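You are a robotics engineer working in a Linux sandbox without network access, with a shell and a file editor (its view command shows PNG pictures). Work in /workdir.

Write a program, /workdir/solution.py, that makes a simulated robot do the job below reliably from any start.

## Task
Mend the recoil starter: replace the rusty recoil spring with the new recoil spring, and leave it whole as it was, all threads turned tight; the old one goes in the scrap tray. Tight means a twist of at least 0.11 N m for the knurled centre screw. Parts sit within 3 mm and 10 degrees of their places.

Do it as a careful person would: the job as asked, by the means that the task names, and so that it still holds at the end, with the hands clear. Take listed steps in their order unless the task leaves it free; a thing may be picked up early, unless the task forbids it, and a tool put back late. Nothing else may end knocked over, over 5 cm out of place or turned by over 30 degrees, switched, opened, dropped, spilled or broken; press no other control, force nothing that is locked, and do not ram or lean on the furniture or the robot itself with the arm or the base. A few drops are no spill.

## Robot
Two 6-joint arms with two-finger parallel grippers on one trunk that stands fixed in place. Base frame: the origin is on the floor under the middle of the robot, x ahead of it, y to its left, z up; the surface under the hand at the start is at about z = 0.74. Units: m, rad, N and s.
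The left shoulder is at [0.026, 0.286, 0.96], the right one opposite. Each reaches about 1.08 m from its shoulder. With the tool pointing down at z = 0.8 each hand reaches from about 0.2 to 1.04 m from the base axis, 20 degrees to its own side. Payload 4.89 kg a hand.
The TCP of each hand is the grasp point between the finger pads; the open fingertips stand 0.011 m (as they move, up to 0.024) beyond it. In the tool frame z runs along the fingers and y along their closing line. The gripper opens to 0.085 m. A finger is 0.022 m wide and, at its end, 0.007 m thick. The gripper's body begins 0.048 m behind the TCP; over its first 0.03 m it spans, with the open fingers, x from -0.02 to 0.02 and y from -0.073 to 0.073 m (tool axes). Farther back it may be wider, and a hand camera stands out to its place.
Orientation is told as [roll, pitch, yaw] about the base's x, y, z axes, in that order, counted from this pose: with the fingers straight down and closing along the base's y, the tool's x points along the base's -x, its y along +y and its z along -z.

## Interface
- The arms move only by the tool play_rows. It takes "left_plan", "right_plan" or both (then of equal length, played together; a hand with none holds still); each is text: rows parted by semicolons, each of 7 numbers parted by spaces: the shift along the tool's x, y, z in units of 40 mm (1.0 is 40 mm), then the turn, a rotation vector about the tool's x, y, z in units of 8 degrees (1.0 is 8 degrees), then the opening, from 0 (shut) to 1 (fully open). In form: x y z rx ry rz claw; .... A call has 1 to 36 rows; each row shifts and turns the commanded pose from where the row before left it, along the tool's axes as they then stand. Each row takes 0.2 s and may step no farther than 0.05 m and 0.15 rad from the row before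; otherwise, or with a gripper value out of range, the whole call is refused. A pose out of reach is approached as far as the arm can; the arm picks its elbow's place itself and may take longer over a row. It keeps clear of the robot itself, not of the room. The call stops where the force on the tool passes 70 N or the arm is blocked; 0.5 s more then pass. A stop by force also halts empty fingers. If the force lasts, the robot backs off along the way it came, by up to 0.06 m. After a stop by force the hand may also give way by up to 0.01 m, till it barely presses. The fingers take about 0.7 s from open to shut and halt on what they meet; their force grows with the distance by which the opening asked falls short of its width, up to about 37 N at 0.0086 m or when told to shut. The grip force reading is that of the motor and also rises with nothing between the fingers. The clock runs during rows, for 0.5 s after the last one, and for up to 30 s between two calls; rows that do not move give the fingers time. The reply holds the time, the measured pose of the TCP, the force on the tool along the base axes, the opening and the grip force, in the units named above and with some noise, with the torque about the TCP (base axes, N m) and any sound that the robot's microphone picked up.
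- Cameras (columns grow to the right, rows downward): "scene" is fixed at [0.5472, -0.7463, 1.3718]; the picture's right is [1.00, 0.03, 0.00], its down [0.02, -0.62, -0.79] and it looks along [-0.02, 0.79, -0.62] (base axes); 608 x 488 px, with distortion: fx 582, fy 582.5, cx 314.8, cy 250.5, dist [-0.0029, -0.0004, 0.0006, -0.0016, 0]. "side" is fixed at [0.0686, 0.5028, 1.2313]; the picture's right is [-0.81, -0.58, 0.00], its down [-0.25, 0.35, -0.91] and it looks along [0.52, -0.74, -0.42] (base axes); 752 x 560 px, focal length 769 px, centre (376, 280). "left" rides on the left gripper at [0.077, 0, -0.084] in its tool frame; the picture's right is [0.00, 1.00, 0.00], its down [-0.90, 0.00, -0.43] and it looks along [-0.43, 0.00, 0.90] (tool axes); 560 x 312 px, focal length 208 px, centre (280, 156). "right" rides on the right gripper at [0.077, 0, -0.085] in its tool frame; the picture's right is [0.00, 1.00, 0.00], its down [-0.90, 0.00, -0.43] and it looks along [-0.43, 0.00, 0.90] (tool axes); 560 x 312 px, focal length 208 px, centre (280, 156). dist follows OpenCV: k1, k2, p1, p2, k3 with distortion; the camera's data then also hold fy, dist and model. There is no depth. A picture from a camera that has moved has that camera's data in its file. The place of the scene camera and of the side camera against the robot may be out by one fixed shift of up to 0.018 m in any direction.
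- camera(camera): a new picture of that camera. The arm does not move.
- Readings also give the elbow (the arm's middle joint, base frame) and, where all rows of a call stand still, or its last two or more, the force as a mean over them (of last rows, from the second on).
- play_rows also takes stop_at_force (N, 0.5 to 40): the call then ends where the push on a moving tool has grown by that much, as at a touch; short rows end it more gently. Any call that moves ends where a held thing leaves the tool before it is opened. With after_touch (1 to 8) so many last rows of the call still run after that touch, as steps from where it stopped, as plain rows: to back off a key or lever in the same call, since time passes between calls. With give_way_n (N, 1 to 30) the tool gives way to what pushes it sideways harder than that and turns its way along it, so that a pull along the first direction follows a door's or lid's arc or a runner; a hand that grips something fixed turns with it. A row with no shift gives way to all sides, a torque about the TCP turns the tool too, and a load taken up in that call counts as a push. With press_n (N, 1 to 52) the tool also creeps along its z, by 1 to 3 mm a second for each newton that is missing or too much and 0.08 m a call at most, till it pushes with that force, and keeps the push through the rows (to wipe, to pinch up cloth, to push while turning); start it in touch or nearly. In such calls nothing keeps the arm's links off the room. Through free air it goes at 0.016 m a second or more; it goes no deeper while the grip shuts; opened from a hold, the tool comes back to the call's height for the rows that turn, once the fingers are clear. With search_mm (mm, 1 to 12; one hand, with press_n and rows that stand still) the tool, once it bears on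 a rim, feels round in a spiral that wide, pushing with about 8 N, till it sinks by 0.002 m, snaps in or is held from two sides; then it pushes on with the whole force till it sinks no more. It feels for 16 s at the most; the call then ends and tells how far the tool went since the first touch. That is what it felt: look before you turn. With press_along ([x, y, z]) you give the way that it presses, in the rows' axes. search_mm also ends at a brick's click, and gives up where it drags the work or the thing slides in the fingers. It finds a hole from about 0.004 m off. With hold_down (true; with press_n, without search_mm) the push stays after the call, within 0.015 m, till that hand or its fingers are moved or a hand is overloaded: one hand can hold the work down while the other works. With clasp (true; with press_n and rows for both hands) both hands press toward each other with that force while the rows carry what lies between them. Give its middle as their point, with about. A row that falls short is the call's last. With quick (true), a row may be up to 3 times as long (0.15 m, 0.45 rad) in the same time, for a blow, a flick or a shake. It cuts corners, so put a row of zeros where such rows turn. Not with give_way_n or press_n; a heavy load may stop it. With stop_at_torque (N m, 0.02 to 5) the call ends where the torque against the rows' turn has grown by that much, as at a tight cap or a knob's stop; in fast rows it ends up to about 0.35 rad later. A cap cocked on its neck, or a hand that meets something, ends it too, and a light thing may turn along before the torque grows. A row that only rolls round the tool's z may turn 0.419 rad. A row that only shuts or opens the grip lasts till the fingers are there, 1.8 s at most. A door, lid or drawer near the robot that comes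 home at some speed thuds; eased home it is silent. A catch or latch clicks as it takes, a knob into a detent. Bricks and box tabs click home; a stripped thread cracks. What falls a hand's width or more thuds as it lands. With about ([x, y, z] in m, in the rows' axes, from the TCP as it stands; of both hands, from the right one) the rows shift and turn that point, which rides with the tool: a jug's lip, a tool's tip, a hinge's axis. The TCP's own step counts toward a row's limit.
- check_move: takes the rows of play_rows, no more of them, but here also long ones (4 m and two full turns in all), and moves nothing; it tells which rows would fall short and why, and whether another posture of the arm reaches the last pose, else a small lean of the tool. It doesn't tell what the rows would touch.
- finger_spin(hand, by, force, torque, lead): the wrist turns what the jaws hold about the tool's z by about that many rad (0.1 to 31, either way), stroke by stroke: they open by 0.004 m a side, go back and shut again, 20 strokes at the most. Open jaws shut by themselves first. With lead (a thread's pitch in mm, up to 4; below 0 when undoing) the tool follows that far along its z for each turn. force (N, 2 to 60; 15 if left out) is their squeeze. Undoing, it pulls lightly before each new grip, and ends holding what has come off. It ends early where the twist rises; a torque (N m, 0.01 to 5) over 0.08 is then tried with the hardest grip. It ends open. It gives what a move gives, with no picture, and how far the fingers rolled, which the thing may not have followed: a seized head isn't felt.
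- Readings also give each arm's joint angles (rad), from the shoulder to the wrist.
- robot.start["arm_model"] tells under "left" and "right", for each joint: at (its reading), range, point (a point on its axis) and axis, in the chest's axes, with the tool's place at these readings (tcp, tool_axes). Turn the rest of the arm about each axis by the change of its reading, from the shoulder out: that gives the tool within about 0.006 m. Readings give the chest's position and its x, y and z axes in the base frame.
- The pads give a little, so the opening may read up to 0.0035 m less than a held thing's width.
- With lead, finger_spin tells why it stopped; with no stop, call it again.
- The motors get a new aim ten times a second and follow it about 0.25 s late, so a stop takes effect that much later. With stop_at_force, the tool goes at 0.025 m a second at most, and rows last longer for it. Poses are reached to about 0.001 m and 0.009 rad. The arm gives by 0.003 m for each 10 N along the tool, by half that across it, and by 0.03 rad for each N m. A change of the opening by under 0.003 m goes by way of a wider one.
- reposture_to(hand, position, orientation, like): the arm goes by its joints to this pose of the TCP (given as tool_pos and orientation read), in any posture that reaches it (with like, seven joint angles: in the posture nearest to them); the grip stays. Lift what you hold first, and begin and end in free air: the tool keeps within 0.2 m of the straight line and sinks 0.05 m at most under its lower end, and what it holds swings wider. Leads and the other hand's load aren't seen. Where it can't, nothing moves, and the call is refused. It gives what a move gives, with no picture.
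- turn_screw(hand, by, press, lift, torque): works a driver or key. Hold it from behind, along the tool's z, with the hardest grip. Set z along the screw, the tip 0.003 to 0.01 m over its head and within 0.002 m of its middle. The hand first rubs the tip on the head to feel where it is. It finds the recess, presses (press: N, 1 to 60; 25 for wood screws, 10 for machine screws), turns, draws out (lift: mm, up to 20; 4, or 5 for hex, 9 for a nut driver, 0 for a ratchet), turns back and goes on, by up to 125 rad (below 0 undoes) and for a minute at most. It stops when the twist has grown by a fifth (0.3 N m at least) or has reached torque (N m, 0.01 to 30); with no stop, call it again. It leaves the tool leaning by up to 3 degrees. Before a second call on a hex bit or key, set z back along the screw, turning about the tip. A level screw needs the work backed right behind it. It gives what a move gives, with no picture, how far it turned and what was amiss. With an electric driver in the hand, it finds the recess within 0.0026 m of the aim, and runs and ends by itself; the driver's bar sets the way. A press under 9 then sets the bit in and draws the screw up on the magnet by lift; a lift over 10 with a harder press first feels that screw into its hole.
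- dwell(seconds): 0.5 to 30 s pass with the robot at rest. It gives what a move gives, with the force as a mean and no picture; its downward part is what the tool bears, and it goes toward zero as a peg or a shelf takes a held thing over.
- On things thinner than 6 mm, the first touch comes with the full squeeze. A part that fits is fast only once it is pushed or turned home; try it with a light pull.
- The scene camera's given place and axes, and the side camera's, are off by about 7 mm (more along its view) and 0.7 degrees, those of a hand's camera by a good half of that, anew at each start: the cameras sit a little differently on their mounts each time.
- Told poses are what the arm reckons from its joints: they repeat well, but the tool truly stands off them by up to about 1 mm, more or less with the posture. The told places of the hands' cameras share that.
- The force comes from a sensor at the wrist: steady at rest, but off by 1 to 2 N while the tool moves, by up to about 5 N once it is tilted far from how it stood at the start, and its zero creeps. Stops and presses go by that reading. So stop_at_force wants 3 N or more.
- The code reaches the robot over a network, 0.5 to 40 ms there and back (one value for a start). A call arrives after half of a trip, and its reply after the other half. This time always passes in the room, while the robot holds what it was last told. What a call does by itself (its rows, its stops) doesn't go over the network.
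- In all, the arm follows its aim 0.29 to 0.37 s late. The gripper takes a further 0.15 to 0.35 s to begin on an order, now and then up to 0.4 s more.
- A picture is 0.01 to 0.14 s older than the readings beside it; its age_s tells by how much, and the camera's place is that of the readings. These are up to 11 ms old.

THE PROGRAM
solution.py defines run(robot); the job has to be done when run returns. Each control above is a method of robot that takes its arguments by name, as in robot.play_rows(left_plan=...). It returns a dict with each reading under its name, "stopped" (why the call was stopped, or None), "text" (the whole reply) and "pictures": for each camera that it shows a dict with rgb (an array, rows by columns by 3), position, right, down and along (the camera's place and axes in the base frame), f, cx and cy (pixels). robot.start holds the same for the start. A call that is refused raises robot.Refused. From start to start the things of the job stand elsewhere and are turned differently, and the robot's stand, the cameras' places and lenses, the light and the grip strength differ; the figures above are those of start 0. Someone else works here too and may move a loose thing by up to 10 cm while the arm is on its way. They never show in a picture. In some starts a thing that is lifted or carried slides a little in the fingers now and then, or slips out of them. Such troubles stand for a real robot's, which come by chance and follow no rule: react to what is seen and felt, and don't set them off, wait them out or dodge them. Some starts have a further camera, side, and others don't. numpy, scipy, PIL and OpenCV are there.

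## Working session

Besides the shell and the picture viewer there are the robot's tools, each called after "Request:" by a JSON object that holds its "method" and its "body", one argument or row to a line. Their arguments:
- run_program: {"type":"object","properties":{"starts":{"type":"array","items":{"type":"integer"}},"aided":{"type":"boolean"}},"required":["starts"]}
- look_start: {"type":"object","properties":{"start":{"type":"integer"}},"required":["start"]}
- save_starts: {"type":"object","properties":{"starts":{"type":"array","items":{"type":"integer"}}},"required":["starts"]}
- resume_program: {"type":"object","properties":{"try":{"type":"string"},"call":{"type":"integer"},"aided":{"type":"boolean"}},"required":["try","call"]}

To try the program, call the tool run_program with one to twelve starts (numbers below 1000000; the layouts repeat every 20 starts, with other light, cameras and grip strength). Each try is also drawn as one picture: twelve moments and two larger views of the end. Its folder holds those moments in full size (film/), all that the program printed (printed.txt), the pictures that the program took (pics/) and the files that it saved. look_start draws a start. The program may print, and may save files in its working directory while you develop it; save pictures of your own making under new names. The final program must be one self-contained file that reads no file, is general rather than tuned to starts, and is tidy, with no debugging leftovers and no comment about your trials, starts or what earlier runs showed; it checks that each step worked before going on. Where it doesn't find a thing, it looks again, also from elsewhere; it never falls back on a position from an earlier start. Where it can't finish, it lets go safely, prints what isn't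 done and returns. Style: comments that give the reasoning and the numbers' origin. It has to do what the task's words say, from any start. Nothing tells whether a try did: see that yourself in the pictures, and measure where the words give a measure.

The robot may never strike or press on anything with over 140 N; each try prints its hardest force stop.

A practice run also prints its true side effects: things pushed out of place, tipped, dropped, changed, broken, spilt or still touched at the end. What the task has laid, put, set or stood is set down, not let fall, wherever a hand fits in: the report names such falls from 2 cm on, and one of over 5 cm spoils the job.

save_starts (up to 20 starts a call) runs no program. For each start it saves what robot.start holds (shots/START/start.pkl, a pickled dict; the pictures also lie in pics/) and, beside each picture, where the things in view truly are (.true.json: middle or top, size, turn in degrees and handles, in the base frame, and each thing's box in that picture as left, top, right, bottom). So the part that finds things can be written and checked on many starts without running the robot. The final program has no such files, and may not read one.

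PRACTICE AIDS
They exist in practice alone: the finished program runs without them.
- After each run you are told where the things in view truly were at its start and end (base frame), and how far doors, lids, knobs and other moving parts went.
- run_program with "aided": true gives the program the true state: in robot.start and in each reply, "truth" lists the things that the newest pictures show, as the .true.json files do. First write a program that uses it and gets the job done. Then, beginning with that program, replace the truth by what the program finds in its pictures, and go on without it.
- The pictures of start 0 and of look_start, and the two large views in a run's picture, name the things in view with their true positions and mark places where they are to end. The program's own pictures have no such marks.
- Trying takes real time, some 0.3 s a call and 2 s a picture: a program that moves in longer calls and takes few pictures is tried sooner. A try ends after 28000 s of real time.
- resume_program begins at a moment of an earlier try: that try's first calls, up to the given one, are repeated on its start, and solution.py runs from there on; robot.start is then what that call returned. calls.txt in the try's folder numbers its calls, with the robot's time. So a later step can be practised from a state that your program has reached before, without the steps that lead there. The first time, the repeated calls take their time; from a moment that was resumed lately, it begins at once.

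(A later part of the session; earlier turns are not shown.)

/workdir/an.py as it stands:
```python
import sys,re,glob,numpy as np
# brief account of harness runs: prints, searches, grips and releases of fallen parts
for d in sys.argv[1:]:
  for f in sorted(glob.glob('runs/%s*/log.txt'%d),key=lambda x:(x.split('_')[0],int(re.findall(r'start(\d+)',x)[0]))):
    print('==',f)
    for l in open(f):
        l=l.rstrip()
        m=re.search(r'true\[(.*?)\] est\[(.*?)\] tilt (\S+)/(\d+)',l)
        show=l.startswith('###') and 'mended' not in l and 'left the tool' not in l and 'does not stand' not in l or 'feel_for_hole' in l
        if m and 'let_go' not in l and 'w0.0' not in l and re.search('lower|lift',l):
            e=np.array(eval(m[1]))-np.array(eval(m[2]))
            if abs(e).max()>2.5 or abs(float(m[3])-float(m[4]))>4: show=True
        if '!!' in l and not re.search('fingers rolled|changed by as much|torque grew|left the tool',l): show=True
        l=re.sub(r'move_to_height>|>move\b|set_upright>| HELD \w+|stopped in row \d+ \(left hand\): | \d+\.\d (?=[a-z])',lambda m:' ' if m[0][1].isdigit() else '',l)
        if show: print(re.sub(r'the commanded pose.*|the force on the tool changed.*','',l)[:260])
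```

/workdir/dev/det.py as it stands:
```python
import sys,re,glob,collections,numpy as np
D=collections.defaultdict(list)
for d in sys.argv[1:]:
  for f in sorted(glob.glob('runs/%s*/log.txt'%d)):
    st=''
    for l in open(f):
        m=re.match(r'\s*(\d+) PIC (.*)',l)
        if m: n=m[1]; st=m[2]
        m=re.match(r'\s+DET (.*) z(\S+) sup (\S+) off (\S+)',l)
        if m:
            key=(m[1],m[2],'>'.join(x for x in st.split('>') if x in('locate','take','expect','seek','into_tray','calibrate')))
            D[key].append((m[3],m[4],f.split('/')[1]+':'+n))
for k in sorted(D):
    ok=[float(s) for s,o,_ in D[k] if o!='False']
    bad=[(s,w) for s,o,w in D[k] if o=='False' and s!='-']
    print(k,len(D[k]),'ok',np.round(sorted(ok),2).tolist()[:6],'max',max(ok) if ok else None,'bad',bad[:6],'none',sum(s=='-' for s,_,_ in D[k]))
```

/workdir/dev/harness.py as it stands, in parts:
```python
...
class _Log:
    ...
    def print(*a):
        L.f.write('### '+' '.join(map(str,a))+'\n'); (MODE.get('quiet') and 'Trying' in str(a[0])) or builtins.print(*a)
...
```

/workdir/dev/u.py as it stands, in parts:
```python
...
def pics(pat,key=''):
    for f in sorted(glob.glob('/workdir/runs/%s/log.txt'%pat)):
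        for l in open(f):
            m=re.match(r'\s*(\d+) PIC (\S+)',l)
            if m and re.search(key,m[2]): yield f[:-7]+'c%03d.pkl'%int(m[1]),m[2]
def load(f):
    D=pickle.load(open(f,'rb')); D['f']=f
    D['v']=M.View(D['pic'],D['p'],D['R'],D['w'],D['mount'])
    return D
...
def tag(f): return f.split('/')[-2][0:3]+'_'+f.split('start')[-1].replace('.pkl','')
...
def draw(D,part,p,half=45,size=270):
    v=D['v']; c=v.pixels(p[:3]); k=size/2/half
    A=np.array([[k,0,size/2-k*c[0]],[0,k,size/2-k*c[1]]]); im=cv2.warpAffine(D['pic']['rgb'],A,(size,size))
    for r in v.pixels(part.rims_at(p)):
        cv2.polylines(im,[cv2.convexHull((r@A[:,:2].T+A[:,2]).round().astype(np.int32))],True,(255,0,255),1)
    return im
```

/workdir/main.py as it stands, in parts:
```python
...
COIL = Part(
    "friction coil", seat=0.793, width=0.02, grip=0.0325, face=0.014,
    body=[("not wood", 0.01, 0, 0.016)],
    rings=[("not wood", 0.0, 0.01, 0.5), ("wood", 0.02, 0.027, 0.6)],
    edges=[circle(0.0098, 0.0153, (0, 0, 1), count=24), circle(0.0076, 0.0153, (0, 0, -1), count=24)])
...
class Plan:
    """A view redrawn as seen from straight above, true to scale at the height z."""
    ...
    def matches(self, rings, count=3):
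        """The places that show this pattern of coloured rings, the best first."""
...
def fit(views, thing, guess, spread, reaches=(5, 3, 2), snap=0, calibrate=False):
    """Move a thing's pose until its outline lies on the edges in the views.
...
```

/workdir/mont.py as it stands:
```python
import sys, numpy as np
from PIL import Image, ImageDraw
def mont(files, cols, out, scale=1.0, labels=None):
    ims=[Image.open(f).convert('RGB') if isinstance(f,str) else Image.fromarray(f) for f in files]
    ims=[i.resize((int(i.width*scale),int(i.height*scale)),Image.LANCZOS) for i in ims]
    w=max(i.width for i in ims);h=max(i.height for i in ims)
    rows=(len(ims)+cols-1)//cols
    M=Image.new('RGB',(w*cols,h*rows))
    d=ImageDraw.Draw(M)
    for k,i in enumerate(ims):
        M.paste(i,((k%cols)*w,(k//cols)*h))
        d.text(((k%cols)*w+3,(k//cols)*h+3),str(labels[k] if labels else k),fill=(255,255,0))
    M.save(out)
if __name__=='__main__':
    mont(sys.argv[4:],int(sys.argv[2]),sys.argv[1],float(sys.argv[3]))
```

Request:
{"method": "run_program", "body": {
  "starts": [4,11,16,7,18],
  "aided": true
}}

```text
start 4: the program ran to its end; ended at 1064 s after 419 calls; force stops 0; side effects: none; picture: runs/035_start4/film.png
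truly, at the start (base frame, m): new recoil spring middle [0.375, 0.118, 0.747], turned 137.0 degrees; rope reel middle [0.51, 0.12, 0.785], turned -90.0 degrees; yellow starter pawl middle [0.51, 0.102, 0.8], turned -90.0 degrees; yellow starter pawl middle [0.51, 0.139, 0.8], turned 90.0 degrees; friction coil middle [0.51, 0.12, 0.801], turned -90.0 degrees; cam plate middle [0.51, 0.12, 0.815], turned -90.0 degrees; knurled centre screw middle [0.51, 0.12, 0.823], turned -90.0 degrees; scrap tray top [0.47, -0.185, 0.744], turned 90.0 degrees; scrap tray middle [0.47, -0.185, 0.754], turned -90.0 degrees; starter leaflet middle [0.784, 0.072, 0.873], turned -99.0 degrees; starter grips carton middle [0.95, 0.45, 0.78], turned -83.0 degrees
truly, at the end (base frame, m): new recoil spring middle [0.375, 0.118, 0.747], turned 137.0 degrees; rope reel middle [0.511, 0.12, 0.785], turned -87.0 degrees; yellow starter pawl middle [0.512, 0.102, 0.8], turned -89.0 degrees; yellow starter pawl middle [0.509, 0.138, 0.8], turned 94.0 degrees; friction coil middle [0.51, 0.12, 0.801], turned 57.0 degrees; cam plate middle [0.51, 0.12, 0.815], turned -90.0 degrees; knurled centre screw middle [0.5, -0.045, 0.763], turned 81.0 degrees; scrap tray top [0.47, -0.185, 0.744], turned 90.0 degrees; starter leaflet middle [0.784, 0.072, 0.873], turned -99.0 degrees; scrap tray middle [0.47, -0.185, 0.754], turned -90.0 degrees; bronze pivot bush middle [0.54, -0.57, 0.757], turned -90.0 degrees; bronze pivot bush middle [0.54, -0.52, 0.757], turned -90.0 degrees; rubber damper middle [0.598, -0.57, 0.756], turned -90.0 degrees; rubber damper middle [0.598, -0.52, 0.756], turned -90.0 degrees; needle bearing middle [0.656, -0.67, 0.773], turned -90.0 degrees
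The starter is mended, and the rusty spring is in the scrap tray.

start 11: the program ran to its end; ended at 595 s after 223 calls; force stops 0; side effects: none; picture: runs/035_start11/film.png
truly, at the start (base frame, m): new recoil spring middle [0.341, 0.043, 0.747], turned -96.0 degrees; rope reel middle [0.51, 0.12, 0.785], turned -90.0 degrees; yellow starter pawl middle [0.51, 0.102, 0.8], turned -90.0 degrees; yellow starter pawl middle [0.51, 0.139, 0.8], turned 90.0 degrees; friction coil middle [0.51, 0.12, 0.801], turned -90.0 degrees; cam plate middle [0.51, 0.12, 0.815], turned -90.0 degrees; knurled centre screw middle [0.51, 0.12, 0.823], turned -90.0 degrees; scrap tray top [0.47, -0.185, 0.744], turned 90.0 degrees; scrap tray middle [0.47, -0.185, 0.754], turned -90.0 degrees; starter leaflet middle [0.778, 0.114, 0.873], turned -82.0 degrees
truly, at the end (base frame, m): new recoil spring middle [0.341, 0.043, 0.747], turned -96.0 degrees; rope reel middle [0.51, 0.12, 0.785], turned 90.0 degrees; yellow starter pawl middle [0.51, 0.139, 0.8], turned 89.0 degrees; yellow starter pawl middle [0.51, 0.101, 0.8], turned -91.0 degrees; friction coil middle [0.51, 0.12, 0.801], turned 173.0 degrees; cam plate middle [0.51, 0.12, 0.815], turned -90.0 degrees; knurled centre screw middle [0.5, -0.045, 0.763], turned 82.0 degrees; scrap tray top [0.47, -0.185, 0.744], turned 90.0 degrees; starter leaflet middle [0.778, 0.114, 0.873], turned -82.0 degrees; scrap tray middle [0.47, -0.185, 0.754], turned -90.0 degrees; bronze pivot bush middle [0.54, -0.57, 0.757], turned -90.0 degrees; bronze pivot bush middle [0.54, -0.52, 0.757], turned -90.0 degrees; rubber damper middle [0.598, -0.57, 0.756], turned -90.0 degrees; rubber damper middle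 [0.598, -0.52, 0.756], turned -90.0 degrees; needle bearing middle [0.656, -0.67, 0.773], turned -90.0 degrees; blue retaining cap middle [0.656, -0.57, 0.754], turned -90.0 degrees
The starter is mended, and the rusty spring is in the scrap tray.

start 16: the program ran to its end; ended at 617 s after 244 calls; force stops 0; side effects: none; picture: runs/035_start16/film.png
truly, at the start (base frame, m): new recoil spring middle [0.409, 0.037, 0.747], turned -149.0 degrees; rope reel middle [0.56, 0.07, 0.785], turned -90.0 degrees; yellow starter pawl middle [0.56, 0.052, 0.8], turned -90.0 degrees; yellow starter pawl middle [0.56, 0.088, 0.8], turned 90.0 degrees; friction coil middle [0.56, 0.07, 0.801], turned -90.0 degrees; cam plate middle [0.56, 0.07, 0.815], turned -90.0 degrees; knurled centre screw middle [0.56, 0.07, 0.823], turned -90.0 degrees; scrap tray top [0.52, -0.235, 0.744], turned 90.0 degrees; scrap tray middle [0.52, -0.235, 0.754], turned -90.0 degrees; starter leaflet middle [0.789, 0.073, 0.873], turned -100.0 degrees; bronze pivot bush middle [0.59, -0.57, 0.757], turned -90.0 degrees; rubber damper middle [0.648, -0.57, 0.756], turned -90.0 degrees
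truly, at the end (base frame, m): new recoil spring middle [0.409, 0.037, 0.747], turned -149.0 degrees; rope reel middle [0.559, 0.07, 0.785], turned 93.0 degrees; yellow starter pawl middle [0.559, 0.089, 0.8], turned 93.0 degrees; yellow starter pawl middle [0.561, 0.052, 0.8], turned -85.0 degrees; friction coil middle [0.56, 0.07, 0.801], turned 32.0 degrees; cam plate middle [0.56, 0.07, 0.815], turned -90.0 degrees; knurled centre screw middle [0.549, -0.095, 0.763], turned 172.0 degrees; scrap tray top [0.52, -0.235, 0.744], turned 90.0 degrees; starter leaflet middle [0.789, 0.073, 0.873], turned -100.0 degrees; scrap tray middle [0.52, -0.235, 0.754], turned -90.0 degrees; bronze pivot bush middle [0.59, -0.57, 0.757], turned -90.0 degrees; bronze pivot bush middle [0.59, -0.62, 0.757], turned -90.0 degrees; rubber damper middle [0.648, -0.57, 0.756], turned -90.0 degrees; rubber damper middle [0.648, -0.62, 0.756], turned -90.0 degrees
The starter is mended, and the rusty spring is in the scrap tray.

start 7: the program ran to its end; ended at 684 s after 252 calls; force stops 0; side effects: none; picture: runs/035_start7/film.png
truly, at the start (base frame, m): new recoil spring middle [0.473, 0.163, 0.747], turned -139.0 degrees; rope reel middle [0.66, 0.17, 0.785], turned -90.0 degrees; yellow starter pawl middle [0.66, 0.152, 0.8], turned -90.0 degrees; yellow starter pawl middle [0.66, 0.188, 0.8], turned 90.0 degrees; friction coil middle [0.66, 0.17, 0.801], turned -90.0 degrees; cam plate middle [0.66, 0.17, 0.815], turned -90.0 degrees; knurled centre screw middle [0.66, 0.17, 0.823], turned -90.0 degrees; scrap tray top [0.62, -0.135, 0.744], turned 90.0 degrees; scrap tray middle [0.62, -0.135, 0.754], turned -90.0 degrees
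truly, at the end (base frame, m): new recoil spring middle [0.473, 0.163, 0.747], turned -139.0 degrees; rope reel middle [0.661, 0.17, 0.785], turned -90.0 degrees; yellow starter pawl middle [0.661, 0.151, 0.8], turned -91.0 degrees; yellow starter pawl middle [0.661, 0.188, 0.8], turned 92.0 degrees; friction coil middle [0.66, 0.17, 0.801], turned -128.0 degrees; cam plate middle [0.66, 0.17, 0.815], turned -90.0 degrees; knurled centre screw middle [0.65, 0.005, 0.763], turned 138.0 degrees; scrap tray top [0.62, -0.135, 0.744], turned 90.0 degrees; starter leaflet middle [0.931, 0.099, 0.873], turned -87.0 degrees; scrap tray middle [0.62, -0.135, 0.754], turned -90.0 degrees
The starter is mended, and the rusty spring is in the scrap tray.

start 18: the program ran to its end; ended at 892 s after 334 calls; force stops 0; side effects: none; picture: runs/035_start18/film.png
truly, at the start (base frame, m): new recoil spring middle [0.394, 0.029, 0.747], turned -16.0 degrees; rope reel middle [0.51, 0.17, 0.785], turned -90.0 degrees; yellow starter pawl middle [0.51, 0.152, 0.8], turned -90.0 degrees; yellow starter pawl middle [0.51, 0.188, 0.8], turned 90.0 degrees; cam plate middle [0.51, 0.17, 0.815], turned -90.0 degrees; knurled centre screw middle [0.51, 0.17, 0.823], turned -90.0 degrees; scrap tray top [0.47, -0.135, 0.744], turned 90.0 degrees; scrap tray middle [0.47, -0.135, 0.754], turned -90.0 degrees; starter leaflet middle [0.728, 0.09, 0.873], turned -103.0 degrees; bronze pivot bush middle [0.54, -0.47, 0.757], turned -90.0 degrees; rubber damper middle [0.598, -0.47, 0.756], turned -90.0 degrees; blue retaining cap middle [0.656, -0.47, 0.754], turned -90.0 degrees; starter grips carton middle [0.95, 0.5, 0.78], turned -83.0 degrees
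truly, at the end (base frame, m): new recoil spring middle [0.394, 0.029, 0.747], turned -16.0 degrees; rope reel middle [0.511, 0.17, 0.785], turned -88.0 degrees; yellow starter pawl middle [0.512, 0.151, 0.8], turned -90.0 degrees; yellow starter pawl middle [0.51, 0.188, 0.8], turned 93.0 degrees; cam plate middle [0.509, 0.17, 0.815], turned -90.0 degrees; knurled centre screw middle [0.499, 0.005, 0.763], turned -108.0 degrees; scrap tray top [0.47, -0.135, 0.744], turned 90.0 degrees; starter leaflet middle [0.728, 0.09, 0.873], turned -103.0 degrees; scrap tray middle [0.47, -0.135, 0.754], turned -90.0 degrees; bronze pivot bush middle [0.54, -0.52, 0.757], turned -90.0 degrees; bronze pivot bush middle [0.54, -0.47, 0.757], turned -90.0 degrees; rubber damper middle [0.598, -0.52, 0.756], turned -90.0 degrees; rubber damper middle [0.598, -0.47, 0.756], turned -90.0 degrees; needle bearing middle [0.656, -0.62, 0.773], turned -90.0 degrees; blue retaining cap middle [0.656, -0.52, 0.754], turned -90.0 degrees
The starter is mended, and the rusty spring is in the scrap tray.
```

```bash
cd /workdir; python3 an.py 035 | grep -v 'out of reach' | cut -c1-220 | head -90; python3 - <<'E'
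import pickle
h=pickle.load(open('/workdir/runs/035_start18/hist.pkl','rb')); print(h[-1][2].get('friction coil'))
E
```

```text
== runs/035_start4/log.txt
### DROP call 93 z871 rope reel onto_bench carry 5/11: [-96.0, -74.0] z766 tilt 10 yaw -97.0; [-102.0, -93.0] z781 tilt 10 yaw -98.0; [-98.0, -56.0] z782 tilt 10 yaw 84.0; [-273.0, -73.0] z750 tilt 90 yaw -3.0
### FALLEN 109 rope reel views 3 like 0.83 err [-1.1, 0.3, 1.8] slant [-174.0, 11.0] true [-96.0, -74.0] z766 tilt 10
### FALLEN 115 rope reel views 3 like 0.81 err [-1.1, -1.2, 2.8] slant [-155.0, 13.0] true [-96.0, -74.0] z766 tilt 10
### FALLEN 196 friction coil views 3 like 0.53 err [183.8, 213.1, 35.6] slant [139.0, 140.0] true [-273.0, -73.0] z750 tilt 90
### FALLEN 202 friction coil views 3 like 0.41 err [67.7, 178.5, 2.2] slant [2.0, 68.0] true [-273.0, -73.0] z750 tilt 90
### FALLEN 208 friction coil views 3 like 0.43 err [167.6, 245.0, 34.5] slant [141.0, 72.0] true [-273.0, -73.0] z750 tilt 90
### FALLEN 212 friction coil views 1 like 0.00
### FALLEN 214 friction coil views 2 like 0.57 err [275.2, -108.0, 4.2] slant [-170.0, 146.0] true [-273.0, -73.0] z750 tilt 90
### FALLEN 216 friction coil views 3 like 0.49 err [170.0, 216.9, 74.7] slant [107.0, 40.0] true [-273.0, -73.0] z750 tilt 90
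### FALLEN 223 friction coil views 3 like 0.39 err [199.1, 250.8, 27.3] slant [-131.0, 131.0] true [-273.0, -73.0] z750 tilt 90
### FALLEN 229 friction coil views 3 like 0.48 err [77.1, 195.4, 1.2] slant [-163.0, 81.0] true [-273.0, -73.0] z750 tilt 90
### FALLEN 235 friction coil views 3 like 0.39 err [-20.1, 94.3, 2.7] slant [-13.0, 140.0] true [-273.0, -73.0] z750 tilt 90
### FALLEN 238 friction coil views 4 like 0.43 err [131.4, 54.9, 46.1] slant [161.0, 137.0] true [-273.0, -73.0] z750 tilt 90
### FALLEN 245 friction coil views 3 like 0.57 err [177.6, 211.7, 33.8] slant [124.0, 145.0] true [-273.0, -73.0] z750 tilt 90
### FALLEN 251 friction coil views 3 like 0.46 err [60.2, 163.9, 1.0] slant [80.0, 95.0] true [-273.0, -73.0] z750 tilt 90
### FALLEN 257 friction coil views 3 like 0.76 err [-0.5, 3.0, 4.3] slant [-75.0, 153.0] true [-273.0, -73.0] z750 tilt 90
### FALLEN 260 friction coil views 5 like 0.48 err [212.8, 245.8, -0.9] slant [-118.0, 173.0] true [-273.0, -73.0] z750 tilt 90
### FALLEN 267 friction coil views 3 like 0.56 err [78.4, 192.0, 2.4] slant [86.0, 66.0] true [-273.0, -73.0] z750 tilt 90
### FALLEN 273 friction coil views 3 like 0.43 err [170.3, 246.2, 33.7] slant [-12.0, 117.0] true [-273.0, -73.0] z750 tilt 90
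### FALLEN 279 friction coil views 3 like 0.48 err [154.1, 84.4, 2.4] slant [-167.0, 144.0] true [-273.0, -73.0] z750 tilt 90
### FALLEN 282 friction coil views 6 like 0.37 err [2.0, -1.4, 1.3] slant [178.0, 79.0] true [-273.0, -73.0] z750 tilt 90
### FALLEN 289 friction coil views 3 like 0.74 err [0.5, 0.1, 0.5] slant [1.0, 92.0] true [-273.0, -73.0] z750 tilt 90
### FALLEN 314 friction coil views 3 like 0.76 err [0.4, -0.6, 0.9] slant [179.0, 93.0] true [-204.0, -218.0] z750 tilt 90
### Trying again: the friction coil is no longer where it was.
### FALLEN 341 friction coil views 3 like 0.89 err [-0.1, 0.9, 1.1] slant [17.0, 173.0] true [-205.0, -209.0] z748 tilt 0
### Trying again: the friction coil is not in the fingers.
### FALLEN 362 friction coil views 3 like 0.89 err [0.1, -0.2, 1.5] slant [-18.0, 171.0] true [-150.0, -160.0] z748 tilt 0
### FALLEN 368 friction coil views 3 like 0.87 err [0.3, -0.0, 1.3] slant [169.0, 8.0] true [-150.0, -160.0] z748 tilt 0
== runs/035_start7/log.txt
### DROP call 107 z871 rope reel onto_bench carry 6/11: [-115.0, -96.0] z764 tilt 7 yaw -89.0; [-117.0, -116.0] z778 tilt 7 yaw -91.0; [-118.0, -79.0] z781 tilt 7 yaw 92.0; [-114.0, -95.0] z781 tilt 7 yaw -89.0
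### FALLEN 123 rope reel views 3 like 0.85 err [-0.6, 0.5, 0.9] slant [-153.0, 8.0] true [-115.0, -96.0] z764 tilt 7
### FALLEN 129 rope reel views 3 like 0.82 err [-0.1, -0.2, 1.6] slant [-143.0, 9.0] true [-115.0, -96.0] z764 tilt 7
### Trying again: the friction coil is no longer where it was.
226  coil_home>coil_onto_post>insert>feel_for_hole p[659.3, 170.1, 825.6] o[0.02, 0.01, -1.57] w19.2 F[1.1, 0.1, 0.5] true[-0.3, 0.3, 32.6] est[-0.0, -0.5, 32.9] tilt 1/1 !! the left tool went since the first touch: [-0.
== runs/035_start11/log.txt
### DROP call 98 z871 rope reel onto_bench carry 4/10: [-118.0, 37.0] z776 tilt 23 yaw -96.0; [-124.0, 24.0] z795 tilt 23 yaw -95.0; [-121.0, 60.0] z785 tilt 23 yaw 83.0; [-160.0, -14.0] z748 tilt 0 yaw 114.0
### FALLEN 114 rope reel views 3 like 0.82 err [-0.7, 2.3, 3.1] slant [124.0, 26.0] true [-118.0, 37.0] z776 tilt 23
125  turn_over>carry>lift>move p[386.1, 166.8, 889.0] o[-0.22, 0.41, 1.63] w54.9 F[-0.3, 1.6, -0.9]  true[1.4, -0.3, 41.0] est[0.4, 0.1, 36.9] tilt 23/26
127  turn_over>lower_onto>lower>move p[311.4, -135.6, 781.1] o[0.01, -0.0, -2.04] w54.9 F[-0.4, -0.2, -0.1]  true[1.7, -0.4, 41.1] est[0.4, 0.1, 36.9] tilt 0/0 !! 
== runs/035_start16/log.txt
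### DROP call 109 z871 rope reel onto_bench carry 6/11: [-109.0, 82.0] z765 tilt 8 yaw -91.0; [-112.0, 65.0] z781 tilt 8 yaw -91.0; [-111.0, 101.0] z779 tilt 8 yaw 91.0; [-132.0, 83.0] z778 tilt 8 yaw -149.0
### FALLEN 125 rope reel views 3 like 0.83 err [-0.1, -0.6, 0.6] slant [172.0, 9.0] true [-109.0, 82.0] z765 tilt 8
### FALLEN 131 rope reel views 3 like 0.80 err [-0.1, 0.1, 0.5] slant [165.0, 9.0] true [-109.0, 82.0] z765 tilt 8
== runs/035_start18/log.txt
 74  into_stand>insert>feel_for_hole p[498.8, 4.7, 787.4] o[0.0, -0.01, 0.0] w23.6 F[0.9, 0.4, 0.6] true[0.1, 0.2, 25.4] est[0.1, -0.1, 25.5] tilt 1/1 !! the left tool went since the first touch: [-0.0015, -0.0004, 0.0] 
### DROP call 113 z871 rope reel onto_bench carry 1/9: [-116.0, -14.0] z778 tilt 26 yaw -108.0; [-128.0, -33.0] z786 tilt 26 yaw -109.0; [-118.0, -0.0] z798 tilt 26 yaw 74.0; [-179.0, 70.0] z750 tilt 90 yaw -175.0
### FALLEN 129 rope reel views 3 like 0.80 err [-1.1, 0.9, 1.9] slant [-158.0, 27.0] true [-116.0, -14.0] z778 tilt 26
### FALLEN 210 friction coil views 3 like 0.62 err [169.8, -237.5, 19.4] slant [-27.0, 118.0] true [-179.0, 70.0] z750 tilt 90
### FALLEN 214 friction coil views 1 like 0.00
### FALLEN 216 friction coil views 2 like 0.69 err [0.6, 1.3, 3.2] slant [-131.0, 100.0] true [-179.0, 70.0] z750 tilt 90
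### FALLEN 223 friction coil views 3 like 0.75 err [0.1, 0.7, 0.1] slant [-0.0, 89.0] true [-179.0, 70.0] z750 tilt 90
### FALLEN 248 friction coil views 3 like 0.78 err [0.3, -0.9, 0.8] slant [46.0, 84.0] true [-214.0, -123.0] z750 tilt 90
256  coil_home>turn_over>lower_onto>lower>move p[296.2, 67.3, 770.7] o[0.01, -0.44, -1.57] w20.1 F[-1.1, -0.6, -0.9] true[1.0, -0.4, 33.4] est[1.5, -0.5, 32.5] tilt 180/0 !! 
### Trying again: the friction coil is no longer where it was.
### FALLEN 273 friction coil views 3 like 0.91 err [0.7, 0.1, 1.6] slant [-10.0, 171.0] true [-214.0, -116.0] z748 tilt 180
286  coil_home>turn_over>carry>lift>move p[295.7, 54.4, 860.3] o[0.0, 0.0, -0.0] w19.2 F[-0.7, -0.6, -1.0] true[-1.3, -0.4, 27.3] est[-0.9, 0.7, 27.0] tilt 180/0
288  coil_home>turn_over>lower_onto>lower>move p[309.9, -114.1, 766.9] o[0.0, -0.0, -1.57] w19.2 F[-0.1, -0.2, 0.5] true[-1.8, 0.1, 26.9] est[-0.9, 0.7, 27.0] tilt 180/0 !! 
303  coil_home>coil_onto_post>insert>carry>lift>move p[308.7, -114.9, 865.4] o[0.0, -0.0, 0.0] w20.1 F[-0.8, 0.3, -0.9] true[-0.2, -0.2, 32.4] est[0.3, -0.0, 32.8] tilt 180/0
308  coil_home>coil_onto_post>insert>lower>move p[510.3, 170.0, 833.5] o[0.0, -0.0, 1.59] w20.1 F[-0.7, 0.0, -0.4] true[0.1, 0.1, 32.5] est[0.3, -0.0, 32.8] tilt 180/0
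328  onto_post>insert>feel_for_hole p[508.6, 169.7, 837.8] o[0.01, -0.01, 0.0] w26.0 F[0.5, 0.3, 0.1] p true[-0.3, 0.1, 28.8] est[0.0, 0.1, 28.5] tilt 1/1 !! the left tool went since the first touch: [-0.0016, -0.0001, 0
{'name': 'friction coil', 'centre': [0.51, 0.17, 0.801], 'size': [0.02, 0.019, 0.016], 'yaw': -106.0, 'tilt': 180, 'foot_top_z': [0.793, 0.809]}
```

```bash
cd /workdir; python3 dev/det.py 034 035 | grep -E 'coil|cam' | cut -c1-330; grep -B8 -A2 'coil is not in the fingers' runs/035_start4/log.txt | cut -c1-250
```

```text
('cam plate', '0.740', 'expect') 9 ok [1.0, 1.0, 1.0, 1.0, 1.0, 1.0] max 1.0 bad [] none 0
('cam plate', '0.740', 'take') 8 ok [1.0, 1.0, 1.0, 1.0, 1.0, 1.0] max 1.0 bad [] none 0
('cam plate', '0.740', 'take>locate') 9 ok [1.0, 1.0, 1.0, 1.0, 1.0, 1.0] max 1.0 bad [] none 0
('cam plate', '0.809', 'expect') 7 ok [0.63, 1.0, 1.0, 1.0, 1.0, 1.0] max 1.0 bad [] none 0
('cam plate', '0.809', 'take') 9 ok [1.0, 1.0, 1.0, 1.0, 1.0, 1.0] max 1.0 bad [] none 0
('cam plate', '0.809', 'take>locate') 18 ok [0.98, 1.0, 1.0, 1.0, 1.0, 1.0] max 1.0 bad [] none 9
('friction coil', '0.740', '') 10 ok [0.75, 0.88, 0.96] max 0.96 bad [('0.29', '034_start0:215'), ('0.48', '034_start0:259'), ('0.27', '034_start0:277'), ('0.35', '035_start18:223'), ('0.27', '035_start18:248'), ('0.35', '035_start4:289')] none 0
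('friction coil', '0.740', 'take') 9 ok [0.71, 0.75, 0.79, 0.79, 0.83, 0.92] max 0.92 bad [('0.31', '035_start18:265'), ('0.29', '035_start4:333')] none 1
('friction coil', '0.740', 'take>expect') 2 ok [0.71, 0.81] max 0.81 bad [] none 0
('friction coil', '0.740', 'take>locate') 19 ok [0.85, 0.88, 0.88, 0.9, 0.92, 0.92] max 1.0 bad [('0.40', '034_start0:180'), ('0.38', '034_start0:183'), ('0.33', '034_start16:183'), ('0.35', '034_start16:186'), ('0.42', '035_start18:200'), ('0.40', '035_start18:203')] none 0
('friction coil', '0.793', 'take>locate') 19 ok [] max None bad [] none 19
346  908.8 coil_home>set_upright>turn_over>take_fallen>grip p[299.5, 120.0, 1119.7] o[0.0, 0.0, 0.0] w34.5 F[0.0, 0.1, 0.5]
347  911.3 coil_home>set_upright>turn_over>take_fallen>travel>move p[304.3, -88.1, 1120.3] o[0.0, 0.0, 0.0] w34.5 F[-0.1, 0.2, 0.8]
348  914.2 coil_home>set_upright>turn_over>take_fallen>travel>move p[304.3, -88.8, 879.5] o[-0.0, 0.0, -0.0] w34.5 F[-0.4, 0.3, 0.7]
349  919.1 coil_home>set_upright>turn_over>take_fallen>reach_for>settle>move p[304.5, -89.2, 786.9] o[-0.0, 0.0, -0.0] w34.5 F[-0.3, 0.5, 0.8]
350  920.4 coil_home>set_upright>turn_over>take_fallen>reach_for>settle>move p[304.5, -89.2, 786.9] o[-0.0, 0.0, 0.0] w34.5 F[-0.4, 0.3, 0.9]
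351  921.7 coil_home>set_upright>turn_over>take_fallen>reach_for>settle>move p[305.2, -88.6, 786.9] o[-0.0, 0.0, 0.0] w34.5 F[-0.5, 0.5, 0.5]
352  923.6 coil_home>set_upright>turn_over>take_fallen>reach_for>move p[304.1, -88.6, 767.3] o[-0.0, 0.0, -0.0] w34.5 F[-0.3, 0.3, 1.1]
353  925.1 coil_home>set_upright>turn_over>take_fallen>close_on>grip p[304.1, -88.6, 767.3] o[-0.0, 0.0, -0.0] w0.0 F[-0.2, 0.3, 1.0]
### Trying again: the friction coil is not in the fingers.
354  926.6 coil_home>set_upright>withdraw>let_go>grip p[304.1, -88.6, 767.3] o[-0.0, 0.0, -0.0] w29.9 F[-0.6, 0.6, 1.0]
355  932.3 coil_home>set_upright>withdraw>move_to_height>move p[303.6, -88.2, 879.5] o[-0.0, 0.0, -0.0] w29.9 F[-0.5, 0.4, 0.6]
```

```bash
cd /workdir; grep -E '^(26[0-6]) |^ *DET.*coil' runs/035_start18/log.txt | tail -22 | head -14 | cut -c1-150; cd dev; cat > t15.py <<'E'
from u import *
ims=[];L=[]
for f,st in list(pics('035*','coil_home>take>look$'))+list(pics('034*','coil_home>take>look$')):
    D=load(f); v=D['v']; t=[t for t in D['truth'] if t['name']=='friction coil']
    if not t: continue
    c=np.array(t[0]['centre'])-[0,0,0.008]
    P=M.Plan(v,c,0.04,0.754)
    ms=list(P.matches(M.COIL.rings))
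    out=[]
    for xy in ms[:1]+[c[:2]]:
      for snap in (8,):
        p,s=M.fit([v],M.COIL,[*xy,0.74,0,0,0],[0.01,0.01,0,0,0,0],snap=snap); out.append((((xy-c[:2])*1e3).round().tolist(),((p[:2]-c[:2])*1e3).round(1).tolist(),round(s,2)))
    print(tag(f),out); ims.append(draw(D,M.COIL,np.r_[c,0,0,0],35,240)); L.append(tag(f))
mont(ims,5,'/workdir/m.png',1.0,L)
E
python3 t15.py
```

```text
    DET friction coil z0.793 sup - off False
    DET friction coil z0.740 sup 0.42 off False
    DET friction coil z0.793 sup - off False
    DET friction coil z0.740 sup 0.40 off False
    DET friction coil z0.740 sup 0.35 off False
    DET friction coil z0.740 sup 0.27 off False
260  735.9 coil_home>take>locate>look_down>travel>move_to_height>move p[295.2, 82.5, 880.3] o[0.01, -0.44, -1.57] w34.8 F[-0.9, 0.0, -1.2]
261  740.0 coil_home>take>locate>look_down>travel>move p[296.0, 54.4, 879.5] o[-0.0, -0.0, -0.0] w34.8 F[-0.9, 0.0, -0.5]
262 PIC coil_home>take>locate>look_down>look
    DET friction coil z0.793 sup - off False
    DET friction coil z0.740 sup 0.92 off 0.3
263  741.3 coil_home>take>move p[296.0, 54.4, 879.6] o[0.0, 0.0, 0.0] w34.8 F[-0.4, -0.1, -0.4]
264  745.4 coil_home>take>settle>move p[296.2, 54.7, 808.3] o[0.0, 0.0, 0.0] w34.8 F[-0.4, 0.4, -0.8]
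265 PIC coil_home>take>look
035_11/c187 [([0.0, 0.0], [-0.0, 0.1], np.float64(0.92)), ([0.0, 0.0], [-0.0, 0.1], np.float64(0.92))]
035_16/c212 [([-4.0, 0.0], [-1.2, -0.9], np.float64(0.77)), ([0.0, 0.0], [-1.2, -1.0], np.float64(0.75))]
035_18/c265 [([-2.0, 0.0], [-0.1, 0.7], np.float64(0.77)), ([0.0, 0.0], [-2.7, -1.5], np.float64(0.27))]
035_4/c333 [([-2.0, 0.0], [-5.1, 0.1], np.float64(0.31)), ([0.0, 0.0], [-4.0, 0.1], np.float64(0.35))]
035_4/c387 [([0.0, 0.0], [0.0, -0.7], np.float64(0.79)), ([0.0, 0.0], [0.0, -0.7], np.float64(0.79))]
035_7/c205 [([0.0, 0.0], [-0.4, 0.7], np.float64(0.6)), ([0.0, 0.0], [-0.4, 0.7], np.float64(0.6))]
035_7/c216 [([0.0, 0.0], [-0.4, 0.0], np.float64(0.83)), ([0.0, 0.0], [-0.4, 0.0], np.float64(0.83))]
034_0/c294 [([-2.0, 0.0], [-1.4, -0.4], np.float64(0.71)), ([0.0, 0.0], [-1.4, -0.4], np.float64(0.71))]
```

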